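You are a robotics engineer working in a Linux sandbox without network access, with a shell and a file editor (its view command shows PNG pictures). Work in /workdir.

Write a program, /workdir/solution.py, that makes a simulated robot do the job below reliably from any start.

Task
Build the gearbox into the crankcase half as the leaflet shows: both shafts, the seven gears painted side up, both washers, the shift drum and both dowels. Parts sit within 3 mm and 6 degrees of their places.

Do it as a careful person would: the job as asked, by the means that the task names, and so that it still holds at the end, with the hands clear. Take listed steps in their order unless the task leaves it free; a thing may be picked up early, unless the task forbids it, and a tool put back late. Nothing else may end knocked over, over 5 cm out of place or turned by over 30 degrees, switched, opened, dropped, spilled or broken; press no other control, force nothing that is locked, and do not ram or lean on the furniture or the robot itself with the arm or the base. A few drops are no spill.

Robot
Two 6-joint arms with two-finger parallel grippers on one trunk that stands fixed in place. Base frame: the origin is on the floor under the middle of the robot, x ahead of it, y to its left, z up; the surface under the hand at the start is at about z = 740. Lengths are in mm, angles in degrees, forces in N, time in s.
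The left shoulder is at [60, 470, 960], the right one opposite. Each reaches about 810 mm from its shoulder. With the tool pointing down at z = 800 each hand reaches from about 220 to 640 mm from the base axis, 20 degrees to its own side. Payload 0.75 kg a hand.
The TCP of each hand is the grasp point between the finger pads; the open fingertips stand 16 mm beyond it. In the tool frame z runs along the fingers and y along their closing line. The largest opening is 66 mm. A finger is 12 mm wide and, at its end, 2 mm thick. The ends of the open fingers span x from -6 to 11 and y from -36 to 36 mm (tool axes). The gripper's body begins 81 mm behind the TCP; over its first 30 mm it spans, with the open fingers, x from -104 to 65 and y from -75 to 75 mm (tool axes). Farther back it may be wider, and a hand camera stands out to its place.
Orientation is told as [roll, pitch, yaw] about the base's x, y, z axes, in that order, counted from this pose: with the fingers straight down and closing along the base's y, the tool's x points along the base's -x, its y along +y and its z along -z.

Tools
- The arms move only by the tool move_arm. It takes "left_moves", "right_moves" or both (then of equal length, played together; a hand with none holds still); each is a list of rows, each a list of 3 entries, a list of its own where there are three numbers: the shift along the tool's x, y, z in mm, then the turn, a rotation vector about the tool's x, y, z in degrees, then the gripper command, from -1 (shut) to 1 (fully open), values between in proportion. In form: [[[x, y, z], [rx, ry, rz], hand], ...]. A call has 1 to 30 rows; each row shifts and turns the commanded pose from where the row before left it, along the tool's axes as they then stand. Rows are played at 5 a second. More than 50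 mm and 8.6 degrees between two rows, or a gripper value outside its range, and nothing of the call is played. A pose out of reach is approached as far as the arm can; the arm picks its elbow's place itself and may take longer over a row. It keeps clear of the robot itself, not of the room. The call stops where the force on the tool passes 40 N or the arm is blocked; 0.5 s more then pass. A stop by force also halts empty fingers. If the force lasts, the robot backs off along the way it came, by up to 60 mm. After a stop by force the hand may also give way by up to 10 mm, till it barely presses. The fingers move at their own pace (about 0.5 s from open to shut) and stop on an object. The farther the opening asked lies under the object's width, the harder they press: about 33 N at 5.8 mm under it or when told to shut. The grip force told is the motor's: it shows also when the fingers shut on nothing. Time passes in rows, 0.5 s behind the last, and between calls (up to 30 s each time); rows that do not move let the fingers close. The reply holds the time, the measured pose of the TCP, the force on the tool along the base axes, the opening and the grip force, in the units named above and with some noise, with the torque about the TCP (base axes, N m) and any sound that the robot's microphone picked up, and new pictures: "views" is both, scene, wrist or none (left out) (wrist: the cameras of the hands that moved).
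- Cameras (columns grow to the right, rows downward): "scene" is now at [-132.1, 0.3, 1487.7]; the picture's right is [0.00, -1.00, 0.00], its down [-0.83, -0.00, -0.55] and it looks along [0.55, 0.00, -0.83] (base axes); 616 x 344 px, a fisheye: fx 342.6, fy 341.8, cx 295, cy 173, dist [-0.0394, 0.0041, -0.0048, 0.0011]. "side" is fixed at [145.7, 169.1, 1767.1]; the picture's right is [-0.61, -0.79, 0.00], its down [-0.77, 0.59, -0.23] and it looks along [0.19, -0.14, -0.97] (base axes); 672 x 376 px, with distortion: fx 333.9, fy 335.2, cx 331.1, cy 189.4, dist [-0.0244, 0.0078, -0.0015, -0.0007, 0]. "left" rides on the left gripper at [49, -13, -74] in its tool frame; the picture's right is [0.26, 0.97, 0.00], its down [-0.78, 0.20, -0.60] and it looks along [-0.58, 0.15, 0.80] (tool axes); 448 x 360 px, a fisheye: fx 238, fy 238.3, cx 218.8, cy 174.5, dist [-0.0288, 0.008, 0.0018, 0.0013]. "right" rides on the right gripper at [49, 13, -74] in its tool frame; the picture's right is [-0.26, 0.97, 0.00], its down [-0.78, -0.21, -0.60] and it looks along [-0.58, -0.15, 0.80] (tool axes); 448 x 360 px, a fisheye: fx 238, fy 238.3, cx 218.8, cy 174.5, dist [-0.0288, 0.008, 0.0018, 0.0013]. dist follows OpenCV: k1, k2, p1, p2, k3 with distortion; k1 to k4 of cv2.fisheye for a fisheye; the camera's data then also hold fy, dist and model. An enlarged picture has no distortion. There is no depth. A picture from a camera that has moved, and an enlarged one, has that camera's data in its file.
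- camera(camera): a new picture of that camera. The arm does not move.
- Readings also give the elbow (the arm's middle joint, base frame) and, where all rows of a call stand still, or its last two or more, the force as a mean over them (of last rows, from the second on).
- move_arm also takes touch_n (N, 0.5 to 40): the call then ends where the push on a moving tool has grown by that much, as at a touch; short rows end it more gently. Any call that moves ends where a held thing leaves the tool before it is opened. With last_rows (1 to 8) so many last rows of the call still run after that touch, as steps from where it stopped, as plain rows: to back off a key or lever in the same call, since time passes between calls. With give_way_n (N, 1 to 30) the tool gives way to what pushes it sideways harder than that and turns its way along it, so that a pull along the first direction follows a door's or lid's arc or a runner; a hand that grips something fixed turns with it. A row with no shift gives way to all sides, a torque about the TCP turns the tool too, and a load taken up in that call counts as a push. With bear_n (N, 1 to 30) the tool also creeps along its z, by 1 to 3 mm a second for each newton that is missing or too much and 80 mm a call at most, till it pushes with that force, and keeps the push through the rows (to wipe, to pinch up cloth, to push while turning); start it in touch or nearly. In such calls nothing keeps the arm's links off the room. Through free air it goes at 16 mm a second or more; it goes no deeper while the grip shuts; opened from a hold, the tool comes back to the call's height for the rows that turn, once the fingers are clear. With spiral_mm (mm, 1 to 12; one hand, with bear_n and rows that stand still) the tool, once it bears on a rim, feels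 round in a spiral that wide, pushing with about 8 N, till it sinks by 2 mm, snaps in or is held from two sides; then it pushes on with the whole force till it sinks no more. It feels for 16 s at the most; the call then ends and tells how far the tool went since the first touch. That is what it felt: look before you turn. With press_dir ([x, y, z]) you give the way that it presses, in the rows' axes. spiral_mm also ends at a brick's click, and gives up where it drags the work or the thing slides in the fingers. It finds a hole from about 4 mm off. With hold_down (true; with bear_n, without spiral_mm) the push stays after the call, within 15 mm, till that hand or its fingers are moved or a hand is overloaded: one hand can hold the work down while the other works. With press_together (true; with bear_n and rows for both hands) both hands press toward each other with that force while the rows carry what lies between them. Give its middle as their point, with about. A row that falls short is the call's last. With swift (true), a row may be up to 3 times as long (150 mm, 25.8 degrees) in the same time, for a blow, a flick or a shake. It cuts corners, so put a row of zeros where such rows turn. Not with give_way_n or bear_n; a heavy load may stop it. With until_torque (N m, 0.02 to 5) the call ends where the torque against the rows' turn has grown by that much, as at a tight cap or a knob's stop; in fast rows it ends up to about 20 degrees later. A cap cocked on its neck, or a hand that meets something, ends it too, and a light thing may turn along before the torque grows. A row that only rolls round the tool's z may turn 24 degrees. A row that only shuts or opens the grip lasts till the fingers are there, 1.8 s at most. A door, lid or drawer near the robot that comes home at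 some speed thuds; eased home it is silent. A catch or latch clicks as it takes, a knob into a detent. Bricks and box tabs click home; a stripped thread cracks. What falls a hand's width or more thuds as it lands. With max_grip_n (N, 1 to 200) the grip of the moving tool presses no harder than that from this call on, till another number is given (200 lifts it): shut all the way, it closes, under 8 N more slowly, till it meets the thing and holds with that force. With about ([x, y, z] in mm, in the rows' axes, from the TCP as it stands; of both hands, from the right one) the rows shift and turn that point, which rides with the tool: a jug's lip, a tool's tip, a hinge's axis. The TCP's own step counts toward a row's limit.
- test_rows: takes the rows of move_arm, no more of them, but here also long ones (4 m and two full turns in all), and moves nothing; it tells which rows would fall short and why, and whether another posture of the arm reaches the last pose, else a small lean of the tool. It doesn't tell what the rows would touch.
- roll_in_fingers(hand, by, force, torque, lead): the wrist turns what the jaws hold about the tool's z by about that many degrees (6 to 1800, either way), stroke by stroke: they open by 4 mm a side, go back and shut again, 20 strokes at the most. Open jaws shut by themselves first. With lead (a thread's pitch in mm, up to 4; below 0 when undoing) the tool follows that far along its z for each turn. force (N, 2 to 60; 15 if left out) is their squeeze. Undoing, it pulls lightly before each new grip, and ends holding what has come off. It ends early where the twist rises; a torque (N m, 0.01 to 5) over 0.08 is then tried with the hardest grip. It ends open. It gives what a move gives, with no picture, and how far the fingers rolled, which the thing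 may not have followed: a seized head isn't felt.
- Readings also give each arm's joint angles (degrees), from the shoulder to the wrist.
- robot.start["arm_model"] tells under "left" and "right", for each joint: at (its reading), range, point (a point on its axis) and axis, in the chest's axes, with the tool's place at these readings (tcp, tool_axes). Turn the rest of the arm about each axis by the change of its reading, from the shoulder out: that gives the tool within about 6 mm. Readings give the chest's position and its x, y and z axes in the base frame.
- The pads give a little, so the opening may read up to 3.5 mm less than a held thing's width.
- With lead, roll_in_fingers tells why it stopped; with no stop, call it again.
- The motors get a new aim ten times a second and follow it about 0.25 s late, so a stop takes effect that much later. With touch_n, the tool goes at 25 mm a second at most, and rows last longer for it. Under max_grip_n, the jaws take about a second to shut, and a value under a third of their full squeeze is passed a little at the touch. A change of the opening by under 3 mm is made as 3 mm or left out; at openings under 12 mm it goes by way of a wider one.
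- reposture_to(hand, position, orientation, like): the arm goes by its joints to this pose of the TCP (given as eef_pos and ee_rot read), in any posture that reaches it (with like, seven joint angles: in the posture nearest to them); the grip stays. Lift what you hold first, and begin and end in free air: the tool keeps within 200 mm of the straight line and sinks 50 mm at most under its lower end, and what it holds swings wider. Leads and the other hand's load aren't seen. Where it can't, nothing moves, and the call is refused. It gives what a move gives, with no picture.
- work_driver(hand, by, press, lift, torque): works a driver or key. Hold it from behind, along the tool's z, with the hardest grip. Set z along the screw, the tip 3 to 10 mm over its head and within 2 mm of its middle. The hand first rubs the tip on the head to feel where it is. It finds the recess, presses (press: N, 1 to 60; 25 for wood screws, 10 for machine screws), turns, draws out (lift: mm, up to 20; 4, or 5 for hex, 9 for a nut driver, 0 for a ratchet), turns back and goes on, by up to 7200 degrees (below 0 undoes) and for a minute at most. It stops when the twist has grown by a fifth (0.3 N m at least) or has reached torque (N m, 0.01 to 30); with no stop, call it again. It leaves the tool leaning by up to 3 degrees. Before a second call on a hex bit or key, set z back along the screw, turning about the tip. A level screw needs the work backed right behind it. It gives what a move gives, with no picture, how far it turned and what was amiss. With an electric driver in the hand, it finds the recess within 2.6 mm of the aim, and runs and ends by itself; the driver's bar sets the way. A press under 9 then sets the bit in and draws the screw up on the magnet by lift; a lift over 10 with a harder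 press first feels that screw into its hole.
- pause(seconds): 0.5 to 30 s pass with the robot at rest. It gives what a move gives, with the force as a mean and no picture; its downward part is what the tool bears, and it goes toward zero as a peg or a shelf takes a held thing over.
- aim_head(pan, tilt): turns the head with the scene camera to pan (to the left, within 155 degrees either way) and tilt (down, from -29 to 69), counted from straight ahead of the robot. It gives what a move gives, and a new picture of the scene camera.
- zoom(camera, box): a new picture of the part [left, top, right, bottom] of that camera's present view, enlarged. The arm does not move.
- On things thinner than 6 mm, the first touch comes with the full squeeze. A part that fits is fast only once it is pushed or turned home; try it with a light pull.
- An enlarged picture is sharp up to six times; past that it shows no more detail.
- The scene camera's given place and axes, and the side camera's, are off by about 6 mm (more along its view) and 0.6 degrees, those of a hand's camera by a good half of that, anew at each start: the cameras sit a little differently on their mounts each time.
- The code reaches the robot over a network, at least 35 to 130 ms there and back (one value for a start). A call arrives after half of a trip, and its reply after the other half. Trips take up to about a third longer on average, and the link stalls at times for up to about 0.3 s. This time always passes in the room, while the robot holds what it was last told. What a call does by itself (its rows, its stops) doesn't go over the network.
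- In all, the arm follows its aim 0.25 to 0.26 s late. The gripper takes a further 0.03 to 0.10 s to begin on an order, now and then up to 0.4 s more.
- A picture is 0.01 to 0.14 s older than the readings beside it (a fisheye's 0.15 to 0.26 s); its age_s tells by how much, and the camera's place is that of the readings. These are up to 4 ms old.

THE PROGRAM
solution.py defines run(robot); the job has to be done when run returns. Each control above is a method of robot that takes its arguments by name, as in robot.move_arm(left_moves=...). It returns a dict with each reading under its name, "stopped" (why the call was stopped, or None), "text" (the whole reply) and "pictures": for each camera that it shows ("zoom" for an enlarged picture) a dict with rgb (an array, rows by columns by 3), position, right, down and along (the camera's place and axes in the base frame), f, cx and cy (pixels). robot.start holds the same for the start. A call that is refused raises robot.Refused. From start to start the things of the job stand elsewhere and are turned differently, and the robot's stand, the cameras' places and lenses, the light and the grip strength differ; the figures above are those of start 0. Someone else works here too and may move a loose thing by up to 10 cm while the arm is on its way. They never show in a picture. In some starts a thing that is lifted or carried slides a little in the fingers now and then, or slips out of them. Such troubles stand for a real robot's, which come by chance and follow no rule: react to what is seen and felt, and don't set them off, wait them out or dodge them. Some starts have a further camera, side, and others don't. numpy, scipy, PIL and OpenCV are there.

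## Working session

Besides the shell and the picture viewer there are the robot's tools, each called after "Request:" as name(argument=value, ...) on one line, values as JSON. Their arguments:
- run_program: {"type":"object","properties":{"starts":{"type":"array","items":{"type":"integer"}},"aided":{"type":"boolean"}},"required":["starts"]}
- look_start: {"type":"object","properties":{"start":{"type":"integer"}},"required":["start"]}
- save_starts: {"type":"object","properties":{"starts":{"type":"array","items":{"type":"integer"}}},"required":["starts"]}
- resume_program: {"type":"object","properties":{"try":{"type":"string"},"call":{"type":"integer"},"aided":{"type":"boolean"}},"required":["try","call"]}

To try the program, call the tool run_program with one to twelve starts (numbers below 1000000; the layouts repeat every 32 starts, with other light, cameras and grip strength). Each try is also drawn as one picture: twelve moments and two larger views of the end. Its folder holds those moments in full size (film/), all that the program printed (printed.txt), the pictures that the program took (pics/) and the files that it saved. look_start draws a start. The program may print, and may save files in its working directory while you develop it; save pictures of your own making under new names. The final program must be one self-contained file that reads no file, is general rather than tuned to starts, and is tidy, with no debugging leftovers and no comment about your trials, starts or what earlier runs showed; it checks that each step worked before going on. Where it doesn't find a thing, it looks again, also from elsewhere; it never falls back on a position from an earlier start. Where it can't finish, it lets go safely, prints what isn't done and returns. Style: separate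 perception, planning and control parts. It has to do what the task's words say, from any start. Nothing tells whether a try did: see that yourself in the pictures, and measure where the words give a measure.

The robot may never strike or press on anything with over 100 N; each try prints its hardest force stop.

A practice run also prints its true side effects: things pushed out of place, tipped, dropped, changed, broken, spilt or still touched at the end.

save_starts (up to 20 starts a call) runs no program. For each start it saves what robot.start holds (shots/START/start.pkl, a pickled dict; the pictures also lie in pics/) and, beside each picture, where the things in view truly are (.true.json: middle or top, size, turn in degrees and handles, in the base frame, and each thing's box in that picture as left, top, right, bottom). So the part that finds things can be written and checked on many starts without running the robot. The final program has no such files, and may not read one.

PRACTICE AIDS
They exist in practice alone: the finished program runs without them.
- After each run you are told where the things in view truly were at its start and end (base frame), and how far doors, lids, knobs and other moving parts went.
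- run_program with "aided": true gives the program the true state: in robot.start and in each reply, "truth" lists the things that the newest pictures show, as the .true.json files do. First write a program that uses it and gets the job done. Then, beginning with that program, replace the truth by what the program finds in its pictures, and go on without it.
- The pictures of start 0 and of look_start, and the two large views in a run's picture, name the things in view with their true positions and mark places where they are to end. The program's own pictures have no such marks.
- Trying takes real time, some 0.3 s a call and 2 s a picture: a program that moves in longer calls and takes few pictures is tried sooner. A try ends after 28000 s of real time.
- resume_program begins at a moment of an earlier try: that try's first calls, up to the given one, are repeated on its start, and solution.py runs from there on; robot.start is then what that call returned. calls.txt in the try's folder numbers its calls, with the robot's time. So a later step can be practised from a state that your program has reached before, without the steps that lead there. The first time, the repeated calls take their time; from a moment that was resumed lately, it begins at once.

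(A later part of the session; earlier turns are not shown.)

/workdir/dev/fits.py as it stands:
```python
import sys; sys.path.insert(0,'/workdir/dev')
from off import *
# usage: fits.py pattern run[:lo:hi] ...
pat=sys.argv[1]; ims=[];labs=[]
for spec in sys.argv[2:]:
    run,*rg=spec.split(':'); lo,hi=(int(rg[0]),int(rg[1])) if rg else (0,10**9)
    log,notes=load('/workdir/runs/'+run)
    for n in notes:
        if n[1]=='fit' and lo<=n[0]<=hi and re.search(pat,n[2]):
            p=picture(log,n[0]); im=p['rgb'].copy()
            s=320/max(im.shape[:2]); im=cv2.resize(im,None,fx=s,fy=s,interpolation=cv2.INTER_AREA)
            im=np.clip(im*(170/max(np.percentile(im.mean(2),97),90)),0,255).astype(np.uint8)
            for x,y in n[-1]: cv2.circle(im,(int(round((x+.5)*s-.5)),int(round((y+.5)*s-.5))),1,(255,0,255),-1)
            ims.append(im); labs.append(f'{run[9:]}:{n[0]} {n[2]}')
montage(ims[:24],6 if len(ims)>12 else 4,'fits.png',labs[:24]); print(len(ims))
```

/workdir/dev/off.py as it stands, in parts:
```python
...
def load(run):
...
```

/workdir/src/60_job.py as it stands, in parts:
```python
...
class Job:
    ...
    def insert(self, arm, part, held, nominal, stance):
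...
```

Request:
run_program(starts=[0,8,20,30,4,24], aided=true)

```text
start 0: the program ran to its end; ended at 338 s after 285 calls; force stops 0; side effects: none; picture: runs/014_start0/film.png
truly, at the start (base frame, mm): main shaft middle [500.0, -205.0, 803.0], turned 90.0 degrees; countershaft middle [450.0, -255.0, 795.0], turned 90.0 degrees; red marked gear middle [456.0, 224.0, 748.0], turned 156.0 degrees; yellow marked gear middle [637.0, 203.0, 748.0], turned -73.0 degrees; green marked gear middle [419.0, 149.0, 748.0], turned -180.0 degrees; blue marked gear middle [269.0, -80.0, 748.0], turned -63.0 degrees; white marked gear middle [239.0, 162.0, 748.0], turned 0.0 degrees; orange marked gear middle [247.0, 27.0, 748.0], turned -61.0 degrees; purple marked gear middle [302.0, 195.0, 748.0], turned 158.0 degrees; thrust washer middle [282.0, -200.0, 748.0], turned 90.0 degrees; case dowel middle [282.0, -336.0, 750.0], turned 117.0 degrees; thrust washer middle [264.0, -293.0, 741.0], turned 56.0 degrees; case dowel middle [366.0, -306.0, 750.0], turned 103.0 degrees; shift drum middle [232.0, -195.0, 785.0], turned 158.0 degrees; yellow bullet plug middle [324.0, -386.0, 746.0], turned 0.0 degrees; red bullet plug middle [252.0, -386.0, 746.0], turned 0.0 degrees
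truly, at the end (base frame, mm): main shaft middle [500.0, -205.0, 803.0], turned 90.0 degrees; countershaft middle [450.0, -255.0, 795.0], turned 90.0 degrees; red marked gear middle [456.0, 224.0, 748.0], turned 156.0 degrees; yellow marked gear middle [637.0, 203.0, 748.0], turned -73.0 degrees; green marked gear middle [419.0, 149.0, 748.0], turned -180.0 degrees; blue marked gear middle [269.0, -80.0, 748.0], turned -63.0 degrees; white marked gear middle [239.0, 162.0, 748.0], turned 0.0 degrees; orange marked gear middle [247.0, 27.0, 748.0], turned -61.0 degrees; purple marked gear middle [302.0, 195.0, 748.0], turned 158.0 degrees; thrust washer middle [282.0, -200.0, 748.0], turned 90.0 degrees; case dowel middle [282.0, -336.0, 750.0], turned 117.0 degrees; thrust washer middle [259.0, -303.0, 741.0], turned 49.0 degrees; case dowel middle [366.0, -306.0, 750.0], turned 103.0 degrees; shift drum middle [232.0, -195.0, 785.0], turned 158.0 degrees; red bullet plug middle [252.0, -386.0, 746.0], turned 0.0 degrees; yellow bullet plug middle [324.0, -386.0, 746.0], turned 0.0 degrees
calls 286 real 207 cpu 12

start 8: the program ran to its end; ended at 305 s after 305 calls; force stops 0; side effects: none; picture: runs/014_start8/film.png
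truly, at the start (base frame, mm): main shaft middle [600.0, -305.0, 803.0], turned 90.0 degrees; countershaft middle [550.0, -355.0, 795.0], turned 90.0 degrees; red marked gear middle [429.0, 126.0, 748.0], turned -73.0 degrees; yellow marked gear middle [619.0, 68.0, 748.0], turned -120.0 degrees; green marked gear middle [531.0, 112.0, 748.0], turned 106.0 degrees; blue marked gear middle [388.0, 27.0, 748.0], turned 83.0 degrees; white marked gear middle [325.0, 86.0, 748.0], turned -146.0 degrees; orange marked gear middle [389.0, -52.0, 748.0], turned 117.0 degrees; purple marked gear middle [344.0, 162.0, 748.0], turned 67.0 degrees; thrust washer middle [363.0, -283.0, 741.0], turned 98.0 degrees; case dowel middle [461.0, -357.0, 750.0], turned -148.0 degrees; thrust washer middle [374.0, -220.0, 741.0], turned 112.0 degrees; case dowel middle [362.0, -126.0, 750.0], turned 10.0 degrees; shift drum middle [374.0, -430.0, 785.0], turned -83.0 degrees; yellow bullet plug middle [424.0, -486.0, 746.0], turned 0.0 degrees; red bullet plug middle [352.0, -486.0, 746.0], turned 0.0 degrees
truly, at the end (base frame, mm): main shaft middle [600.0, -305.0, 803.0], turned 90.0 degrees; countershaft middle [550.0, -355.0, 795.0], turned 90.0 degrees; red marked gear middle [429.0, 126.0, 748.0], turned -73.0 degrees; yellow marked gear middle [619.0, 68.0, 748.0], turned -120.0 degrees; green marked gear middle [531.0, 112.0, 748.0], turned 106.0 degrees; blue marked gear middle [388.0, 27.0, 748.0], turned 83.0 degrees; white marked gear middle [325.0, 86.0, 748.0], turned -146.0 degrees; orange marked gear middle [389.0, -52.0, 748.0], turned 117.0 degrees; purple marked gear middle [344.0, 162.0, 748.0], turned 67.0 degrees; thrust washer middle [363.0, -283.0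, 741.0], turned 98.0 degrees; thrust washer middle [381.0, -215.0, 741.0], turned 99.0 degrees; case dowel middle [362.0, -126.0, 750.0], turned 10.0 degrees; shift drum middle [374.0, -430.0, 785.0], turned -83.0 degrees; red bullet plug middle [352.0, -486.0, 746.0], turned 0.0 degrees; yellow bullet plug middle [424.0, -486.0, 746.0], turned 0.0 degrees; white bullet plug middle [388.0, -516.0, 746.0], turned 0.0 degrees
calls 306 real 199 cpu 13

start 20: the program ran to its end; ended at 322 s after 283 calls; force stops 0; side effects: none; picture: runs/014_start20/film.png
truly, at the start (base frame, mm): main shaft middle [550.0, -155.0, 803.0], turned 90.0 degrees; countershaft middle [500.0, -205.0, 795.0], turned 90.0 degrees; red marked gear middle [553.0, 275.0, 748.0], turned 87.0 degrees; yellow marked gear middle [477.0, 257.0, 748.0], turned 88.0 degrees; green marked gear middle [370.0, 243.0, 748.0], turned 87.0 degrees; blue marked gear middle [273.0, 169.0, 748.0], turned 32.0 degrees; white marked gear middle [333.0, 158.0, 748.0], turned -130.0 degrees; orange marked gear middle [338.0, -33.0, 748.0], turned 18.0 degrees; purple marked gear middle [268.0, 51.0, 748.0], turned -38.0 degrees; thrust washer middle [291.0, -115.0, 741.0], turned 67.0 degrees; case dowel middle [374.0, -284.0, 750.0], turned -9.0 degrees; thrust washer middle [325.0, -241.0, 741.0], turned 83.0 degrees; case dowel middle [282.0, -225.0, 750.0], turned -168.0 degrees; shift drum middle [579.0, -258.0, 785.0], turned -41.0 degrees; red bullet plug middle [302.0, -336.0, 746.0], turned 0.0 degrees; yellow bullet plug middle [374.0, -336.0, 746.0], turned 0.0 degrees
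truly, at the end (base frame, mm): main shaft middle [550.0, -155.0, 803.0], turned 90.0 degrees; countershaft middle [500.0, -205.0, 795.0], turned 90.0 degrees; red marked gear middle [553.0, 275.0, 748.0], turned 87.0 degrees; yellow marked gear middle [477.0, 257.0, 748.0], turned 88.0 degrees; green marked gear middle [370.0, 243.0, 748.0], turned 87.0 degrees; blue marked gear middle [273.0, 169.0, 748.0], turned 32.0 degrees; white marked gear middle [333.0, 158.0, 748.0], turned -130.0 degrees; orange marked gear middle [338.0, -33.0, 748.0], turned 18.0 degrees; purple marked gear middle [268.0, 51.0, 748.0], turned -38.0 degrees; thrust washer middle [288.0, -119.0, 741.0], turned 49.0 degrees; case dowel middle [374.0, -284.0, 750.0], turned -9.0 degrees; thrust washer middle [325.0, -241.0, 741.0], turned 83.0 degrees; case dowel middle [282.0, -225.0, 750.0], turned -168.0 degrees; shift drum middle [579.0, -258.0, 785.0], turned -41.0 degrees; red bullet plug middle [302.0, -336.0, 746.0], turned 0.0 degrees; yellow bullet plug middle [374.0, -336.0, 746.0], turned 0.0 degrees
calls 284 real 204 cpu 13

start 30: the program ran to its end; ended at 326 s after 270 calls; force stops 0; side effects: none; picture: runs/014_start30/film.png
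truly, at the start (base frame, mm): main shaft middle [550.0, -255.0, 803.0], turned 90.0 degrees; countershaft middle [500.0, -305.0, 795.0], turned 90.0 degrees; red marked gear middle [574.0, 117.0, 748.0], turned 95.0 degrees; yellow marked gear middle [311.0, 153.0, 748.0], turned 77.0 degrees; green marked gear middle [314.0, 52.0, 748.0], turned 160.0 degrees; blue marked gear middle [472.0, 190.0, 748.0], turned -94.0 degrees; white marked gear middle [378.0, 117.0, 748.0], turned 78.0 degrees; orange marked gear middle [297.0, -103.0, 748.0], turned -139.0 degrees; purple marked gear middle [300.0, -25.0, 748.0], turned -35.0 degrees; thrust washer middle [312.0, -174.0, 741.0], turned 99.0 degrees; case dowel middle [333.0, -391.0, 750.0], turned -25.0 degrees; thrust washer middle [304.0, -327.0, 741.0], turned 59.0 degrees; case dowel middle [353.0, -24.0, 750.0], turned -91.0 degrees; shift drum middle [280.0, -232.0, 785.0], turned 21.0 degrees; yellow bullet plug middle [374.0, -436.0, 746.0], turned 0.0 degrees; red bullet plug middle [302.0, -436.0, 746.0], turned 0.0 degrees
truly, at the end (base frame, mm): main shaft middle [550.0, -255.0, 803.0], turned 90.0 degrees; countershaft middle [500.0, -305.0, 795.0], turned 90.0 degrees; red marked gear middle [574.0, 117.0, 748.0], turned 95.0 degrees; yellow marked gear middle [311.0, 153.0, 748.0], turned 77.0 degrees; green marked gear middle [314.0, 52.0, 748.0], turned 160.0 degrees; blue marked gear middle [472.0, 190.0, 748.0], turned -94.0 degrees; white marked gear middle [378.0, 117.0, 748.0], turned 78.0 degrees; orange marked gear middle [297.0, -103.0, 748.0], turned -139.0 degrees; purple marked gear middle [300.0, -25.0, 748.0], turned -35.0 degrees; thrust washer middle [312.0, -174.0,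 741.0], turned 99.0 degrees; case dowel middle [333.0, -391.0, 750.0], turned -25.0 degrees; thrust washer middle [296.0, -327.0, 741.0], turned 61.0 degrees; case dowel middle [353.0, -24.0, 750.0], turned -91.0 degrees; shift drum middle [280.0, -232.0, 785.0], turned 21.0 degrees; red bullet plug middle [302.0, -436.0, 746.0], turned 0.0 degrees; yellow bullet plug middle [374.0, -436.0, 746.0], turned 0.0 degrees
calls 271 real 198 cpu 13

start 4: the program ran to its end; ended at 277 s after 221 calls; force stops 0; side effects: none; picture: runs/014_start4/film.png
truly, at the start (base frame, mm): main shaft middle [550.0, -255.0, 803.0], turned 90.0 degrees; countershaft middle [500.0, -305.0, 795.0], turned 90.0 degrees; red marked gear middle [540.0, 184.0, 748.0], turned 92.0 degrees; yellow marked gear middle [443.0, 181.0, 748.0], turned -5.0 degrees; green marked gear middle [453.0, 110.0, 748.0], turned -7.0 degrees; blue marked gear middle [372.0, 179.0, 748.0], turned 22.0 degrees; white marked gear middle [342.0, -27.0, 748.0], turned 21.0 degrees; orange marked gear middle [285.0, 190.0, 748.0], turned 95.0 degrees; purple marked gear middle [278.0, -4.0, 748.0], turned 115.0 degrees; thrust washer middle [321.0, -142.0, 741.0], turned 110.0 degrees; case dowel middle [398.0, 114.0, 750.0], turned 20.0 degrees; thrust washer middle [308.0, -342.0, 741.0], turned 100.0 degrees; case dowel middle [557.0, -338.0, 750.0], turned -97.0 degrees; shift drum middle [396.0, -245.0, 767.0], turned 0.0 degrees; yellow bullet plug middle [374.0, -436.0, 746.0], turned 0.0 degrees; red bullet plug middle [302.0, -436.0, 746.0], turned 0.0 degrees
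truly, at the end (base frame, mm): main shaft middle [550.0, -255.0, 803.0], turned 90.0 degrees; countershaft middle [500.0, -305.0, 795.0], turned 90.0 degrees; red marked gear middle [540.0, 184.0, 748.0], turned 92.0 degrees; yellow marked gear middle [443.0, 181.0, 748.0], turned -5.0 degrees; green marked gear middle [453.0, 110.0, 748.0], turned -7.0 degrees; blue marked gear middle [372.0, 179.0, 748.0], turned 22.0 degrees; white marked gear middle [342.0, -27.0, 748.0], turned 21.0 degrees; orange marked gear middle [285.0, 190.0, 748.0], turned 95.0 degrees; purple marked gear middle [278.0, -4.0, 748.0], turned 115.0 degrees; thrust washer middle [311.0, -131.0, 741.0], turned 101.0 degrees; case dowel middle [398.0, 114.0, 750.0], turned 20.0 degrees; thrust washer middle [308.0, -342.0, 741.0], turned 100.0 degrees; case dowel middle [557.0, -338.0, 750.0], turned -97.0 degrees; shift drum middle [396.0, -245.0, 767.0], turned 0.0 degrees; red bullet plug middle [302.0, -436.0, 746.0], turned 0.0 degrees; yellow bullet plug middle [374.0, -436.0, 746.0], turned 0.0 degrees
calls 222 real 159 cpu 11

start 24: the program ran to its end; ended at 250 s after 205 calls; force stops 0; side effects: none; picture: runs/014_start24/film.png
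truly, at the start (base frame, mm): main shaft middle [500.0, -205.0, 803.0], turned 90.0 degrees; countershaft middle [450.0, -255.0, 795.0], turned 90.0 degrees; red marked gear middle [506.0, 190.0, 748.0], turned 78.0 degrees; yellow marked gear middle [435.0, 235.0, 748.0], turned 90.0 degrees; green marked gear middle [412.0, 163.0, 748.0], turned 45.0 degrees; blue marked gear middle [298.0, 238.0, 748.0], turned 62.0 degrees; white marked gear middle [254.0, 173.0, 748.0], turned 63.0 degrees; orange marked gear middle [340.0, 142.0, 748.0], turned 79.0 degrees; purple marked gear middle [333.0, -320.0, 748.0], turned 104.0 degrees; thrust washer middle [234.0, -212.0, 741.0], turned 98.0 degrees; case dowel middle [353.0, -368.0, 750.0], turned 95.0 degrees; thrust washer middle [263.0, -113.0, 741.0], turned 91.0 degrees; case dowel middle [270.0, -157.0, 750.0], turned 58.0 degrees; shift drum middle [274.0, 79.0, 785.0], turned -95.0 degrees; yellow bullet plug middle [324.0, -386.0, 746.0], turned 0.0 degrees; red bullet plug middle [252.0, -386.0, 746.0], turned 0.0 degrees
truly, at the end (base frame, mm): main shaft middle [500.0, -205.0, 803.0], turned 90.0 degrees; countershaft middle [450.0, -255.0, 795.0], turned 90.0 degrees; red marked gear middle [506.0, 190.0, 748.0], turned 78.0 degrees; yellow marked gear middle [435.0, 235.0, 748.0], turned 90.0 degrees; green marked gear middle [412.0, 163.0, 748.0], turned 45.0 degrees; blue marked gear middle [298.0, 238.0, 748.0], turned 62.0 degrees; white marked gear middle [254.0, 173.0, 748.0], turned 63.0 degrees; orange marked gear middle [340.0, 142.0, 748.0], turned 79.0 degrees; purple marked gear middle [333.0, -320.0, 748.0], turned 104.0 degrees; thrust washer middle [234.0, -212.0, 741.0],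 turned 98.0 degrees; case dowel middle [353.0, -368.0, 750.0], turned 95.0 degrees; thrust washer middle [264.0, -107.0, 741.0], turned 90.0 degrees; case dowel middle [270.0, -157.0, 750.0], turned 58.0 degrees; shift drum middle [274.0, 79.0, 785.0], turned -95.0 degrees; red bullet plug middle [252.0, -386.0, 746.0], turned 0.0 degrees; yellow bullet plug middle [324.0, -386.0, 746.0], turned 0.0 degrees
calls 206 real 147 cpu 10
```

```bash
cd /workdir && grep -E "RESULT|TROUBLE|Error" runs/014*/trace.txt | sed 's/runs.014_start//; s/.trace.txt//; s/  */ /g'
```

```text
0: 45 RESULT ok tilt 0 shift 0 force 12 eased 1 F 13.2 1.4 miss [-0.67 0.57 0.69] w 26.6 turn 0.3 shift [ 1.15 -0.2 -1.48]
0: 72 RESULT ok tilt -7 shift 0 force 12 eased 1 F 18.8 10.8 miss [ 0.1 -0.29 0.7 ] w 26.6 turn 0.1 shift [ 0.9 -0.11 -0.74]
0: 97 RESULT ok tilt 14 shift 1 force 200 eased 0 F 12.9 12.9 miss [0.07 0.79 0.49] w 26.3 turn -0.0 shift [ 0.93 -0.15 -1.91]
0: 119 RESULT LOST tilt 0 shift 0 force 6 eased 0 F 16.1 16.1 miss [-0.69 1.05 0.61] w 39.4
0: 141 RESULT ok tilt -7 shift 0 force 6 eased 1 F 16.6 7.4 miss [-0.8 1.96 0.81] w 26.9 turn 2.2 shift [ 0.79 -0.06 -0.61]
0: 169 RESULT ok tilt 7 shift 1 force 12 eased 1 F 22.8 8.4 miss [-0.03 0.25 0.64] w 26.6 turn -2.1 shift [ 0.02 -0.17 0.84]
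0: 195 RESULT ok tilt 0 shift 1 force 200 eased 1 F 16.5 1.1 miss [-0.26 0.15 0.6 ] w 25.9 turn -1.3 shift [ 1.06 -0.01 0.21]
0: 221 RESULT ok tilt -14 shift 1 force 200 eased 0 F 18.6 18.6 miss [-0.24 -0.05 0.14] w 26.2 turn -2.7 shift [ 0.85 -0.03 -0.37]
0: 248 RESULT ok tilt 0 shift 0 force 200 eased 1 F 20.2 4.9 miss [-0. -0.03 0.86] w 26.0 turn -1.6 shift [ 0.96 -0.02 0.32]
0: 277 RESULT ok tilt -7 shift 1 force 12 eased 1 F 12.7 6.5 miss [-0.2 -0.08 0.61] w 26.5 turn -2.3 shift [-0.49 -0.05 0.54]
20: 42 RESULT ok tilt 0 shift 0 force 6 eased 1 F 10.6 -0.8 miss [-0.18 -0.31 1.06] w 27.0 turn -5.1 shift [0.76 0.37 0.13]
20: 65 RESULT ok tilt 7 shift 0 force 6 eased 0 F 10.8 10.8 miss [0.16 0.1 0.82] w 27.0 turn -0.2 shift [ 0.27 0.26 -1.14]
20: 89 RESULT ok tilt 0 shift 1 force 200 eased 1 F 12.0 1.3 miss [0.21 0.3 1.04] w 26.2 turn -2.1 shift [ 0.53 -0.04 0.68]
20: 114 RESULT ok tilt 0 shift 0 force 200 eased 1 F 10.1 0.6 miss [0.81 0.4 1.02] w 26.2 turn -4.4 shift [ 1.67 -0. -0.12]
20: 138 RESULT ok tilt 0 shift 0 force 6 eased 0 F 11.6 11.6 miss [1.1 0.38 1.02] w 27.0 turn -4.8 shift [ 0.77 -0.01 0.07]
20: 163 RESULT ok tilt 0 shift 0 force 6 eased 1 F 16.2 1.0 miss [0.34 0.06 0.92] w 27.0 turn -1.8 shift [ 0.43 -0. 0.44]
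20: 183 RESULT LOST tilt 7 shift 1 force 6 eased 0 F 14.3 14.3 miss [1.43 0.69 0.67] w 28.9
20: 201 RESULT ok tilt 0 shift 1 force 6 eased 0 F 15.8 15.8 miss [0.94 0.94 1.05] w 30.0 turn -5.0 shift [ 0.38 -0.05 1.08]
20: 226 RESULT ok tilt 7 shift 1 force 6 eased 1 F 10.2 -0.1 miss [-0.69 -0.29 1.11] w 27.0 turn 0.1 shift [ 2.4 0.15 -2.01]
20: 250 RESULT ok tilt 0 shift 1 force 12 eased 0 F 11.2 11.2 miss [-0.06 -0.25 1.15] w 26.7 turn -1.8 shift [-0.41 0.1 -0.99]
20: 275 RESULT ok tilt 7 shift 0 force 200 eased 1 F 12.0 4.0 miss [ 0.11 -0.11 1.05] w 26.2 turn -1.6 shift [ 0.8 -0.06 0.08]
24: 43 RESULT ok tilt 0 shift 0 force 200 eased 1 F 16.8 -0.2 miss [0.25 0.05 0.67] w 26.2 turn -0.2 shift [-1.44 0.32 -0.79]
24: 69 RESULT ok tilt 0 shift 0 force 200 eased 1 F 10.8 1.6 miss [ 0.51 -1.26 0.59] w 26.2 turn -1.2 shift [-1.97 0.14 -0.51]
24: 92 RESULT LOST tilt 0 shift 1 force 6 eased 0 F 12.5 12.5 miss [-0.7 2.8 0.9] w 30.6
24: 109 RESULT LOST tilt 7 shift 0 force 12 eased 1 F 11.6 -0.3 miss [-0. -0.46 0.7 ] w 26.5
24: 128 RESULT ok tilt 7 shift 0 force 12 eased 1 F 14.5 4.6 miss [-0.03 0.68 1.01] w 26.5 turn -0.8 shift [-2.41 0.06 -0.13]
24: 153 RESULT ok tilt 7 shift 1 force 200 eased 1 F 12.4 -0.8 miss [-0.26 -0.19 0.57] w 26.2 turn -1.9 shift [-3.36 0.19 -0.33]
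24: 182 RESULT ok tilt 7 shift 1 force 6 eased 1 F 8.8 1.6 miss [-0.14 -0.1 0.67] w 26.9 turn -1.1 shift [-3.03 0.07 0.35]
24: 203 RESULT LOST tilt -14 shift 1 force 6 eased 0 F 15.8 15.8 miss [ 1.08 -0.49 0.43] w 40.2
30: 44 RESULT ok tilt 0 shift 0 force 6 eased 1 F 15.2 7.8 miss [-1.65 -0.61 1.14] w 26.5 turn 0.5 shift [ 1.02 0.19 -1.82]
30: 71 RESULT ok tilt 0 shift 1 force 6 eased 0 F 19.1 19.1 miss [-1.57 -0.27 0.52] w 26.5 turn 0.3 shift [ 0.5 0.11 -0.81]
30: 97 RESULT ok tilt 0 shift 1 force 12 eased 1 F 17.8 6.5 miss [-0.11 0.08 0.59] w 26.5 turn -4.6 shift [ 0.45 -0.22 0.23]
30: 122 RESULT ok tilt 0 shift 0 force 200 eased 1 F 11.9 0.0 miss [ 1.52 -0.14 0.78] w 26.1 turn 0.2 shift [ 0.35 0.1 -1.65]
30: 145 RESULT LOST tilt 7 shift 0 force 12 eased 1 F 19.1 4.3 miss [-0.5 0. 0.95] w 26.5
30: 160 RESULT LOST tilt 0 shift 0 force 6 eased 0 F 14.5 14.5 miss [1.73 1.2 0.43] w 39.4
30: 180 RESULT ok tilt -7 shift 1 force 12 eased 0 F 16.1 16.1 miss [-1.72 -0.64 0.02] w 26.5 turn -2.4 shift [-3.27 -0.09 -1.09]
30: 208 RESULT ok tilt 7 shift 1 force 6 eased 1 F 23.5 10.0 miss [-0.87 -0.05 0.66] w 26.9 turn -0.1 shift [ 0.2 0.13 -1.56]
30: 236 RESULT ok tilt 0 shift 1 force 12 eased 1 F 22.3 9.8 miss [ 0.14 -0.54 0.61] w 26.5 turn 1.4 shift [ 0.74 0.12 -2.17]
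30: 262 RESULT ok tilt -7 shift 1 force 12 eased 1 F 11.3 2.3 miss [1.42 0.5 0.79] w 26.5 turn 0.2 shift [ 0.08 -0.12 -0.56]
4: 42 RESULT ok tilt 0 shift 1 force 12 eased 1 F 9.9 0.1 miss [-1.21 0.69 0.97] w 26.8 turn -1.4 shift [-0.02 0.77 0.92]
4: 63 RESULT LOST tilt -7 shift 0 force 6 eased 0 F 11.7 11.7 miss [ 0.12 -0.76 0.88] w 37.2
4: 82 RESULT ok tilt -7 shift 0 force 12 eased 1 F 8.4 1.1 miss [-0.54 0.5 0.46] w 26.8 turn 1.1 shift [-0.25 0.37 -0.22]
4: 108 RESULT ok tilt 14 shift 1 force 6 eased 1 F 16.2 0.4 miss [ 2.91 -0.02 0.18] w 0.0 turn -0.0 shift [0.33 0.16 0.27]
4: 129 RESULT LOST tilt -14 shift 1 force 200 eased 1 F 11.6 1.5 miss [0.4 0.45 0.38] w 26.0
4: 148 RESULT ok tilt -14 shift 1 force 12 eased 0 F 9.2 9.2 miss [0.05 0.15 0.03] w 26.5 turn -4.5 shift [1.47 0.14 0.79]
4: 171 RESULT ok tilt 0 shift 1 force 200 eased 1 F 8.8 -0.9 miss [-0.06 0.23 0.4 ] w 26.0 turn -0.6 shift [ 0.23 0.48 -1.14]
4: 197 RESULT ok tilt 0 shift 1 force 200 eased 1 F 14.0 4.9 miss [0.57 0.38 0.52] w 26.0 turn -0.2 shift [ 0.49 0.52 -1.22]
4: 219 RESULT LOST tilt 0 shift 1 force 6 eased 0 F 11.0 11.0 miss [0.32 0.2 0.64] w 31.0
8: 43 RESULT ok tilt 0 shift 1 force 12 eased 1 F 15.1 4.3 miss [ 1.4 -0.43 0.69] w 26.7 turn 0.0 shift [-0.7 -0.47 -1.21]
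8: 67 RESULT ok tilt -7 shift 1 force 12 eased 1 F 9.8 1.6 miss [-0.72 0.25 0.56] w 26.7 turn 2.7 shift [ 0.37 -0.19 -1.97]
8: 92 RESULT ok tilt 0 shift 0 force 200 eased 1 F 10.0 1.7 miss [-0.01 0.09 0.5 ] w 26.6 turn 2.8 shift [ 0.7 -0.1 -2.27]
8: 117 RESULT ok tilt 0 shift 1 force 12 eased 1 F 9.3 3.0 miss [-0.24 -1.17 0.56] w 27.0 turn 0.3 shift [-0.08 -0.27 -1.18]
8: 142 RESULT ok tilt 7 shift 0 force 12 eased 0 F 13.4 13.4 miss [-0.34 0.13 0.78] w 26.7 turn 1.3 shift [-2.11 -0.07 -1.53]
8: 167 RESULT ok tilt -14 shift 1 force 12 eased 1 F 8.8 0.6 miss [ 0.02 0.19 -0.15] w 26.7 turn 2.1 shift [ 0.29 -0.05 -0.96]
8: 194 RESULT ok tilt 0 shift 1 force 200 eased 0 F 9.7 9.7 miss [ 0.17 -0.32 0.42] w 26.6 turn -1.6 shift [-0.72 -0.52 0.07]
8: 220 RESULT ok tilt -7 shift 0 force 200 eased 0 F 11.3 11.3 miss [-0.6 0.3 0.32] w 25.9 turn 1.3 shift [-2.53 -0.23 -0.75]
8: 247 RESULT ok tilt 0 shift 1 force 200 eased 1 F 15.4 8.0 miss [-1.7 0.43 0.27] w 26.6 turn -1.4 shift [-0.18 -0.17 0.04]
8: 272 RESULT ok tilt 14 shift 1 force 6 eased 1 F 7.0 -1.4 miss [ 0.96 -0.83 0.48] w 26.9 turn -0.8 shift [-0.37 -0.07 -0.74]
8: 297 RESULT ok tilt -14 shift 1 force 12 eased 1 F 11.6 2.0 miss [ 1.2 -0.49 0.34] w 0.0 turn 0.1 shift [0.5 0.03 0.2 ]
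```

```bash
cd /workdir && python3 dev/fits.py "dowel|drum" 013_start0 013_start18 013_start28:70:140
```

```text
22
```

View /workdir/view/fits.png

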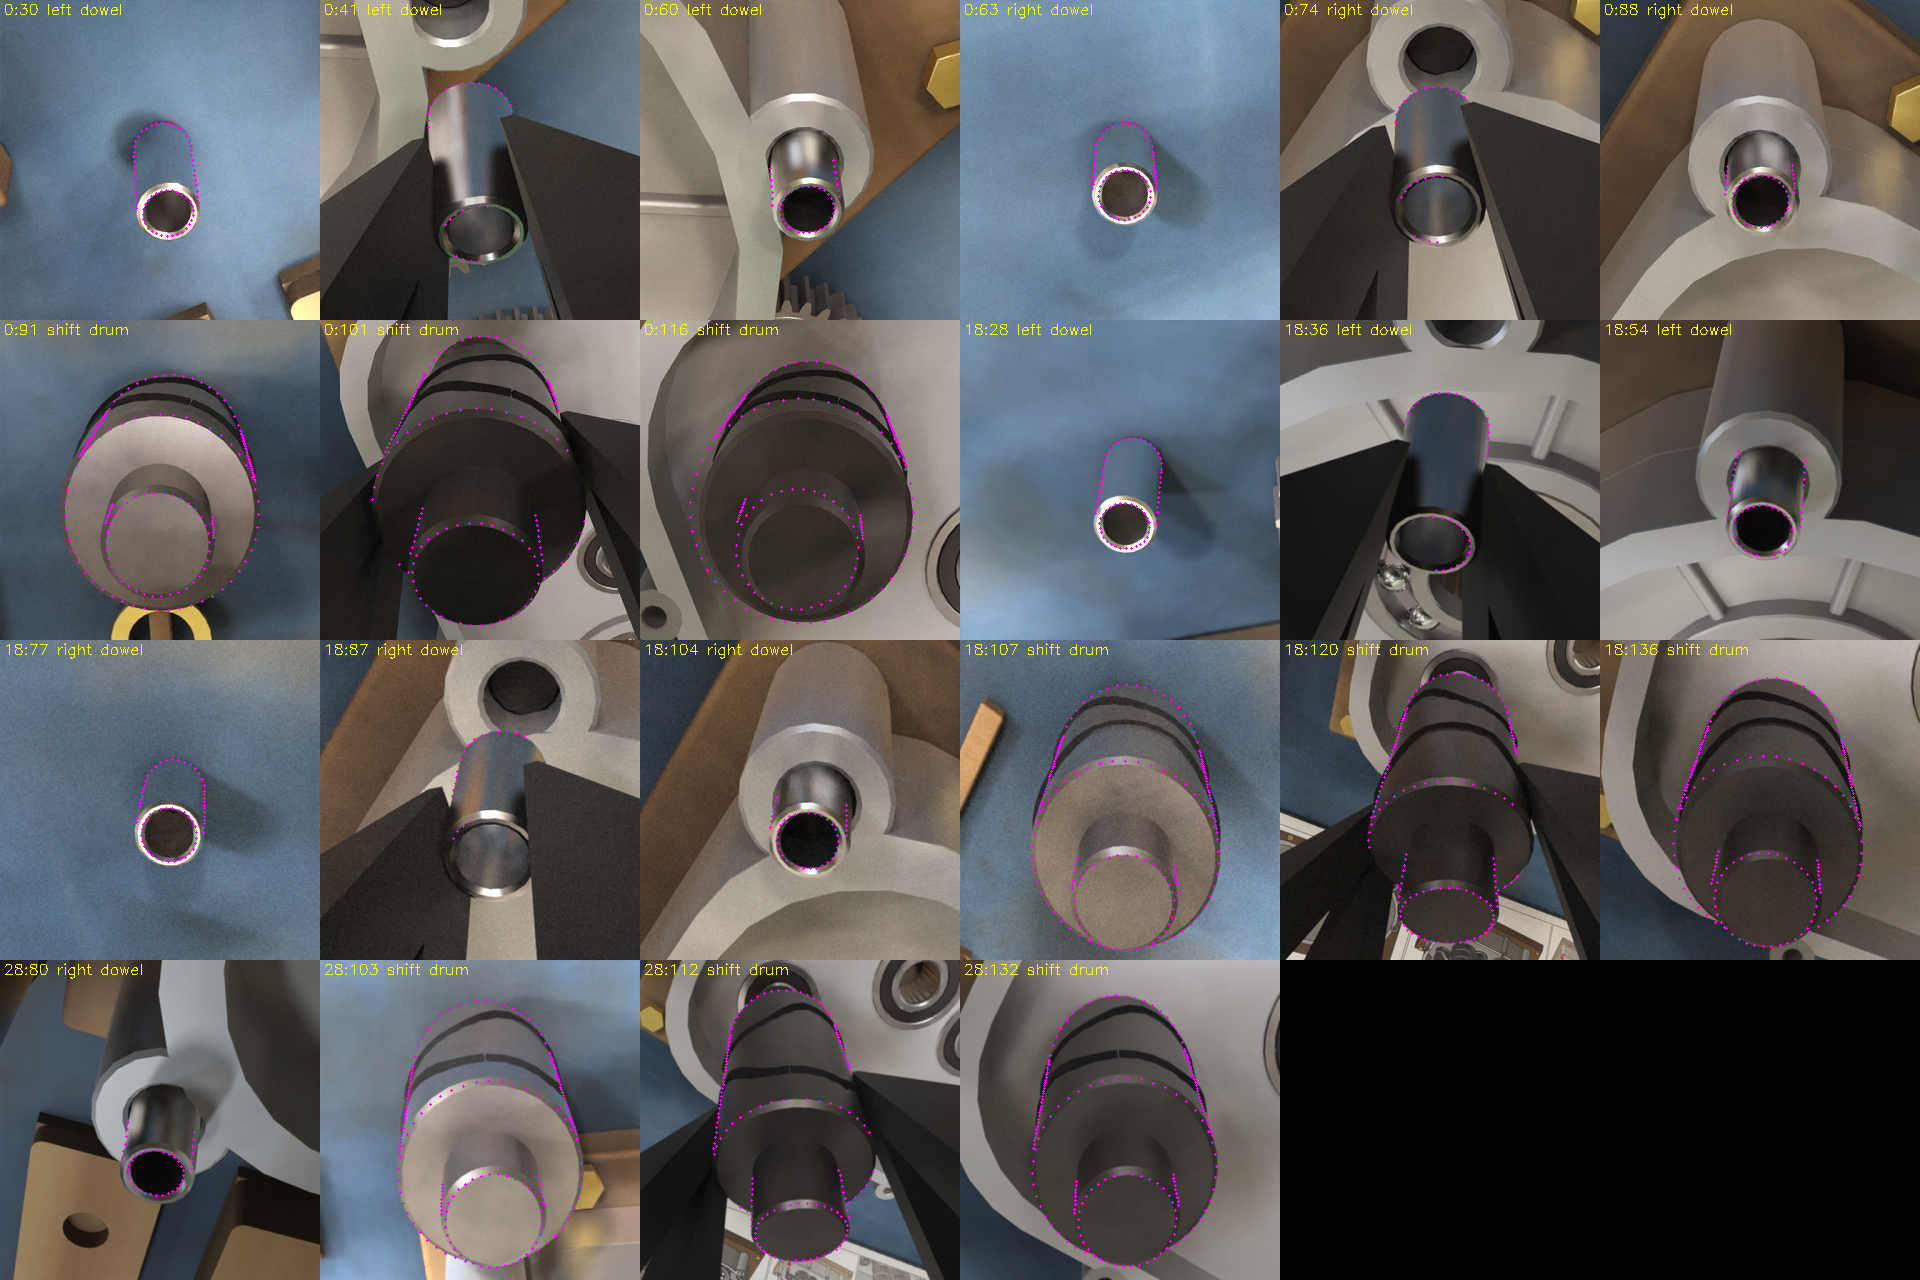

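```bash
cd /workdir && python3 - <<'E'
import sys; sys.path.insert(0,'/workdir/dev')
from off import *
log,notes=load('/workdir/runs/013_start0')
for n,k,r in log[:45]:
    if n=='zoom': p=r['pictures']['zoom']; print(k,p['rgb'].shape,p['f'],{a:b for a,b in p.items() if a not in('rgb',)})
for i in range(32):
    T={}
    for f in glob.glob(f'shots/{i}/pics/*.true.json'):
        for t in json.load(open(f))['things']: T[t['name']]=t
    if 'gearbox leaflet' in T: print(i,T['gearbox leaflet'],T['main shaft']['centre'])
E
cat dev/t11.py | head -70
```

```text
{'camera': 'scene', 'box': [237, 114, 357, 234]} (616, 616, 3) 1712.7 {'position': array([-127.4,    0.1, 1493.4]), 'right': array([ 0., -1.,  0.]), 'down': array([-0.79, -0.  , -0.61]), 'along': array([ 0.61,  0.  , -0.79]), 'f': 1712.7, 'cx': 297.5, 'cy': 302.8, 'age_s': 0.172, 'file': '/workdir/runs/013_start0/pics/010_zoom.png'}
{'camera': 'right', 'box': [173, 43, 253, 123]} (448, 448, 3) 1087.0 {'position': array([ 343.8, -372.8,  870.1]), 'right': array([-0.91,  0.4 ,  0.07]), 'down': array([0.3 , 0.54, 0.79]), 'along': array([ 0.27,  0.74, -0.61]), 'f': 1087.0, 'cx': 254.8, 'cy': 687.0, 'age_s': 0.232, 'file': '/workdir/runs/013_start0/pics/038_zoom.png'}
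{'camera': 'right', 'box': [181, 95, 261, 175]} (448, 448, 3) 1265.3 {'position': array([312.2,  30.9, 914. ]), 'right': array([-0.74,  0.67,  0.1 ]), 'down': array([0.49, 0.43, 0.76]), 'along': array([ 0.47,  0.61, -0.64]), 'f': 1265.3, 'cx': 211.1, 'cy': 445.0, 'age_s': 0.255, 'file': '/workdir/runs/013_start0/pics/051_zoom.png'}
11 {'name': 'gearbox leaflet', 'centre': [694.0, -61.0, 873.0], 'size': [420.0, 193.0, 265.0], 'yaw': -83.0, 'tilt': 0, 'foot_top_z': [740.0, 1005.0], 'box': [1, 173, 212, 352]} [500.0, -305.0, 803.0]
12 {'name': 'gearbox leaflet', 'centre': [749.0, 39.0, 873.0], 'size': [420.0, 193.0, 265.0], 'yaw': -81.0, 'tilt': 0, 'foot_top_z': [740.0, 1005.0], 'box': [29, 189, 209, 359]} [550.0, -155.0, 803.0]
16 {'name': 'gearbox leaflet', 'centre': [700.0, -82.0, 873.0], 'size': [420.0, 193.0, 265.0], 'yaw': -91.0, 'tilt': 0, 'foot_top_z': [740.0, 1005.0], 'box': [4, 179, 215, 361]} [550.0, -255.0, 803.0]
import sys; sys.path.insert(0,'/workdir/dev')
from off import *
exec(source('src/[0-3]*'))
from scipy.optimize import least_squares
log,notes=load('007')
V={}
for n in notes:
    if n[1]=='view':
        v=View(picture(log,n[0]),Pose(n[3],n[4])); v.tool=Pose(n[5],n[6]); v.width=n[7]; V[n[0]]=v
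O=np.array([415,-16.2,0])
def fitrings(ids,c,rings,fix=0,name=''):
    """rings: r,z,contrast,arc ('all','near','far'); joint fit"""
    c=np.array(c,float); R=np.array([r[:2] for r in rings],float)
    cs={i:c.copy() for i in ids}
    for reach in (7,5,4,3,3):
        obs=[]
        for i in ids:
            v=V[i]
            for k,ring in enumerate(rings):
                e=Edges.ring((*cs[i],R[k,1]),R[k,0],np.array(ring[2],float),72)
                d=e.across@unit((v.pose.p-[*cs[i],0])*[1,1,0])
                e=e[v.framed(e.points)&{'all':d<2,'near':d>0.1,'far':d<-0.1}[ring[3]]]
                if len(e)<5: continue
                px,n=v.normals(e); off,ok=v.edge_offsets(px,n,e.contrast,reach)
                obs.append((i,k,e.across[ok],(px+n*off[:,None])[ok],n[ok]))
        def res(x):
            RR=x[:R.size].reshape(-1,2); cc=x[R.size:].reshape(-1,2)
            out=[((V[i].project(np.r_[cc[ids.index(i)],RR[k,1]]+a*RR[k,0])-p)*n).sum(1) for i,k,a,p,n in obs]
            return np.concatenate(out+[[(RR[fix,1]-rings[fix][1])*300],(cc-cc.mean(0)).ravel()*5,(RR[:,1]-[r[1] for r in rings])*0.2])
        s=least_squares(res,np.r_[R.ravel(),np.concatenate([cs[i] for i in ids])],loss='soft_l1',f_scale=0.5)
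        R=s.x[:R.size].reshape(-1,2); cs=dict(zip(ids,s.x[R.size:].reshape(-1,2)))
    print(name,'c',[cs[i] for i in ids],'rms',np.median(np.abs(s.fun)).round(2))
    for k,r in enumerate(R): print('    r',r[0].round(2),'z',r[1].round(2),sum(len(o[2]) for o in obs if o[1]==k))
    ims=[]
    for i in ids:
        im=picture(log,i)['rgb']
        for k,r in enumerate(R):
            for u in V[i].project(Edges.ring((*cs[i],r[1]),r[0],0,36).points): cv2.circle(im,tuple(np.round(u).astype(int)),1,(255,0,255),-1)
        ims.append(im)
    return ims
if __name__=='__main__':
    B=BRIGHTER; N=np.zeros(3); ims=[]
    ims+=fitrings([22,24],(41,240.2),[(8,755,N,'near'),(13.5,752,N,'all'),(22.6,752,N,'all')],name='red')[:1]
    ims+=fitrings([29],(4,165.2),[(8,755,N,'near'),(13.5,752,N,'all'),(16.7,752,N,'all')],name='green')
    ims+=fitrings([34,36],(-176,178.2),[(8,755,B,'near'),(11,754.5,-B,'far')],name='white')[:1]
    ims+=fitrings([41],(-113,211.2),[(8,755,N,'near'),(13.5,752,N,'all')],name='purple')
    ims+=fitrings([46],(-168,43.2),[(8,755,N,'near'),(13.5,752,N,'all')],name='orange')
    ims+=fitrings([175],(-151,-276.8),[(13.7,742,-B,'far'),(9,742,B,'near')],name='washer')
    ims+=fitrings([170],(-133,-319.8),[(3.7,760,B,'near'),(4.9,759.5,-B,'far')],name='dowel')
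    ims+=fitrings([180],(-49,-289.8),[(3.7,760,B,'near'),(4.9,759.5,-B,'far')],name='dowel')
    montage(ims,4,'a.png')
    ims=[]
    for ids,c,z0,z1,w in (((140,144,148),(85,-188.8),815,870,14),((141,145,149),(85,-188.8),750,805,14),((152,156,160),(35,-238.8),800,855,14),((153,157,161),(35,-238.8),750,805,14)):
        for i in ids:
            v=V[i]; t=np.cross(UP,unit((v.pose.p-[*c,0])*[1,1,0])); res=0.1
            zs=np.arange(z1,z0,-res); ts=np.arange(-w,w,res)
            P=np.array([*c,0])+zs[:,None,None]*UP+ts[None,:,None]*t
            im=sample(picture(log,i)['rgb'],v.project(P)).copy()
            for z in range(z0,z1,5):
                y=int((z1-z)/res); cv2.line(im,(0,y),(12,y),(255,255,0)); cv2.putText(im,str(z),(12,y),0,0.35,(255,255,0))
            for r in (-7.5,-6,6,7.5):
                x=int((r+w)/res); im[::6,x]=(255,0,255)
            ims.append(im)
    montage(ims,6,'b.png')
```

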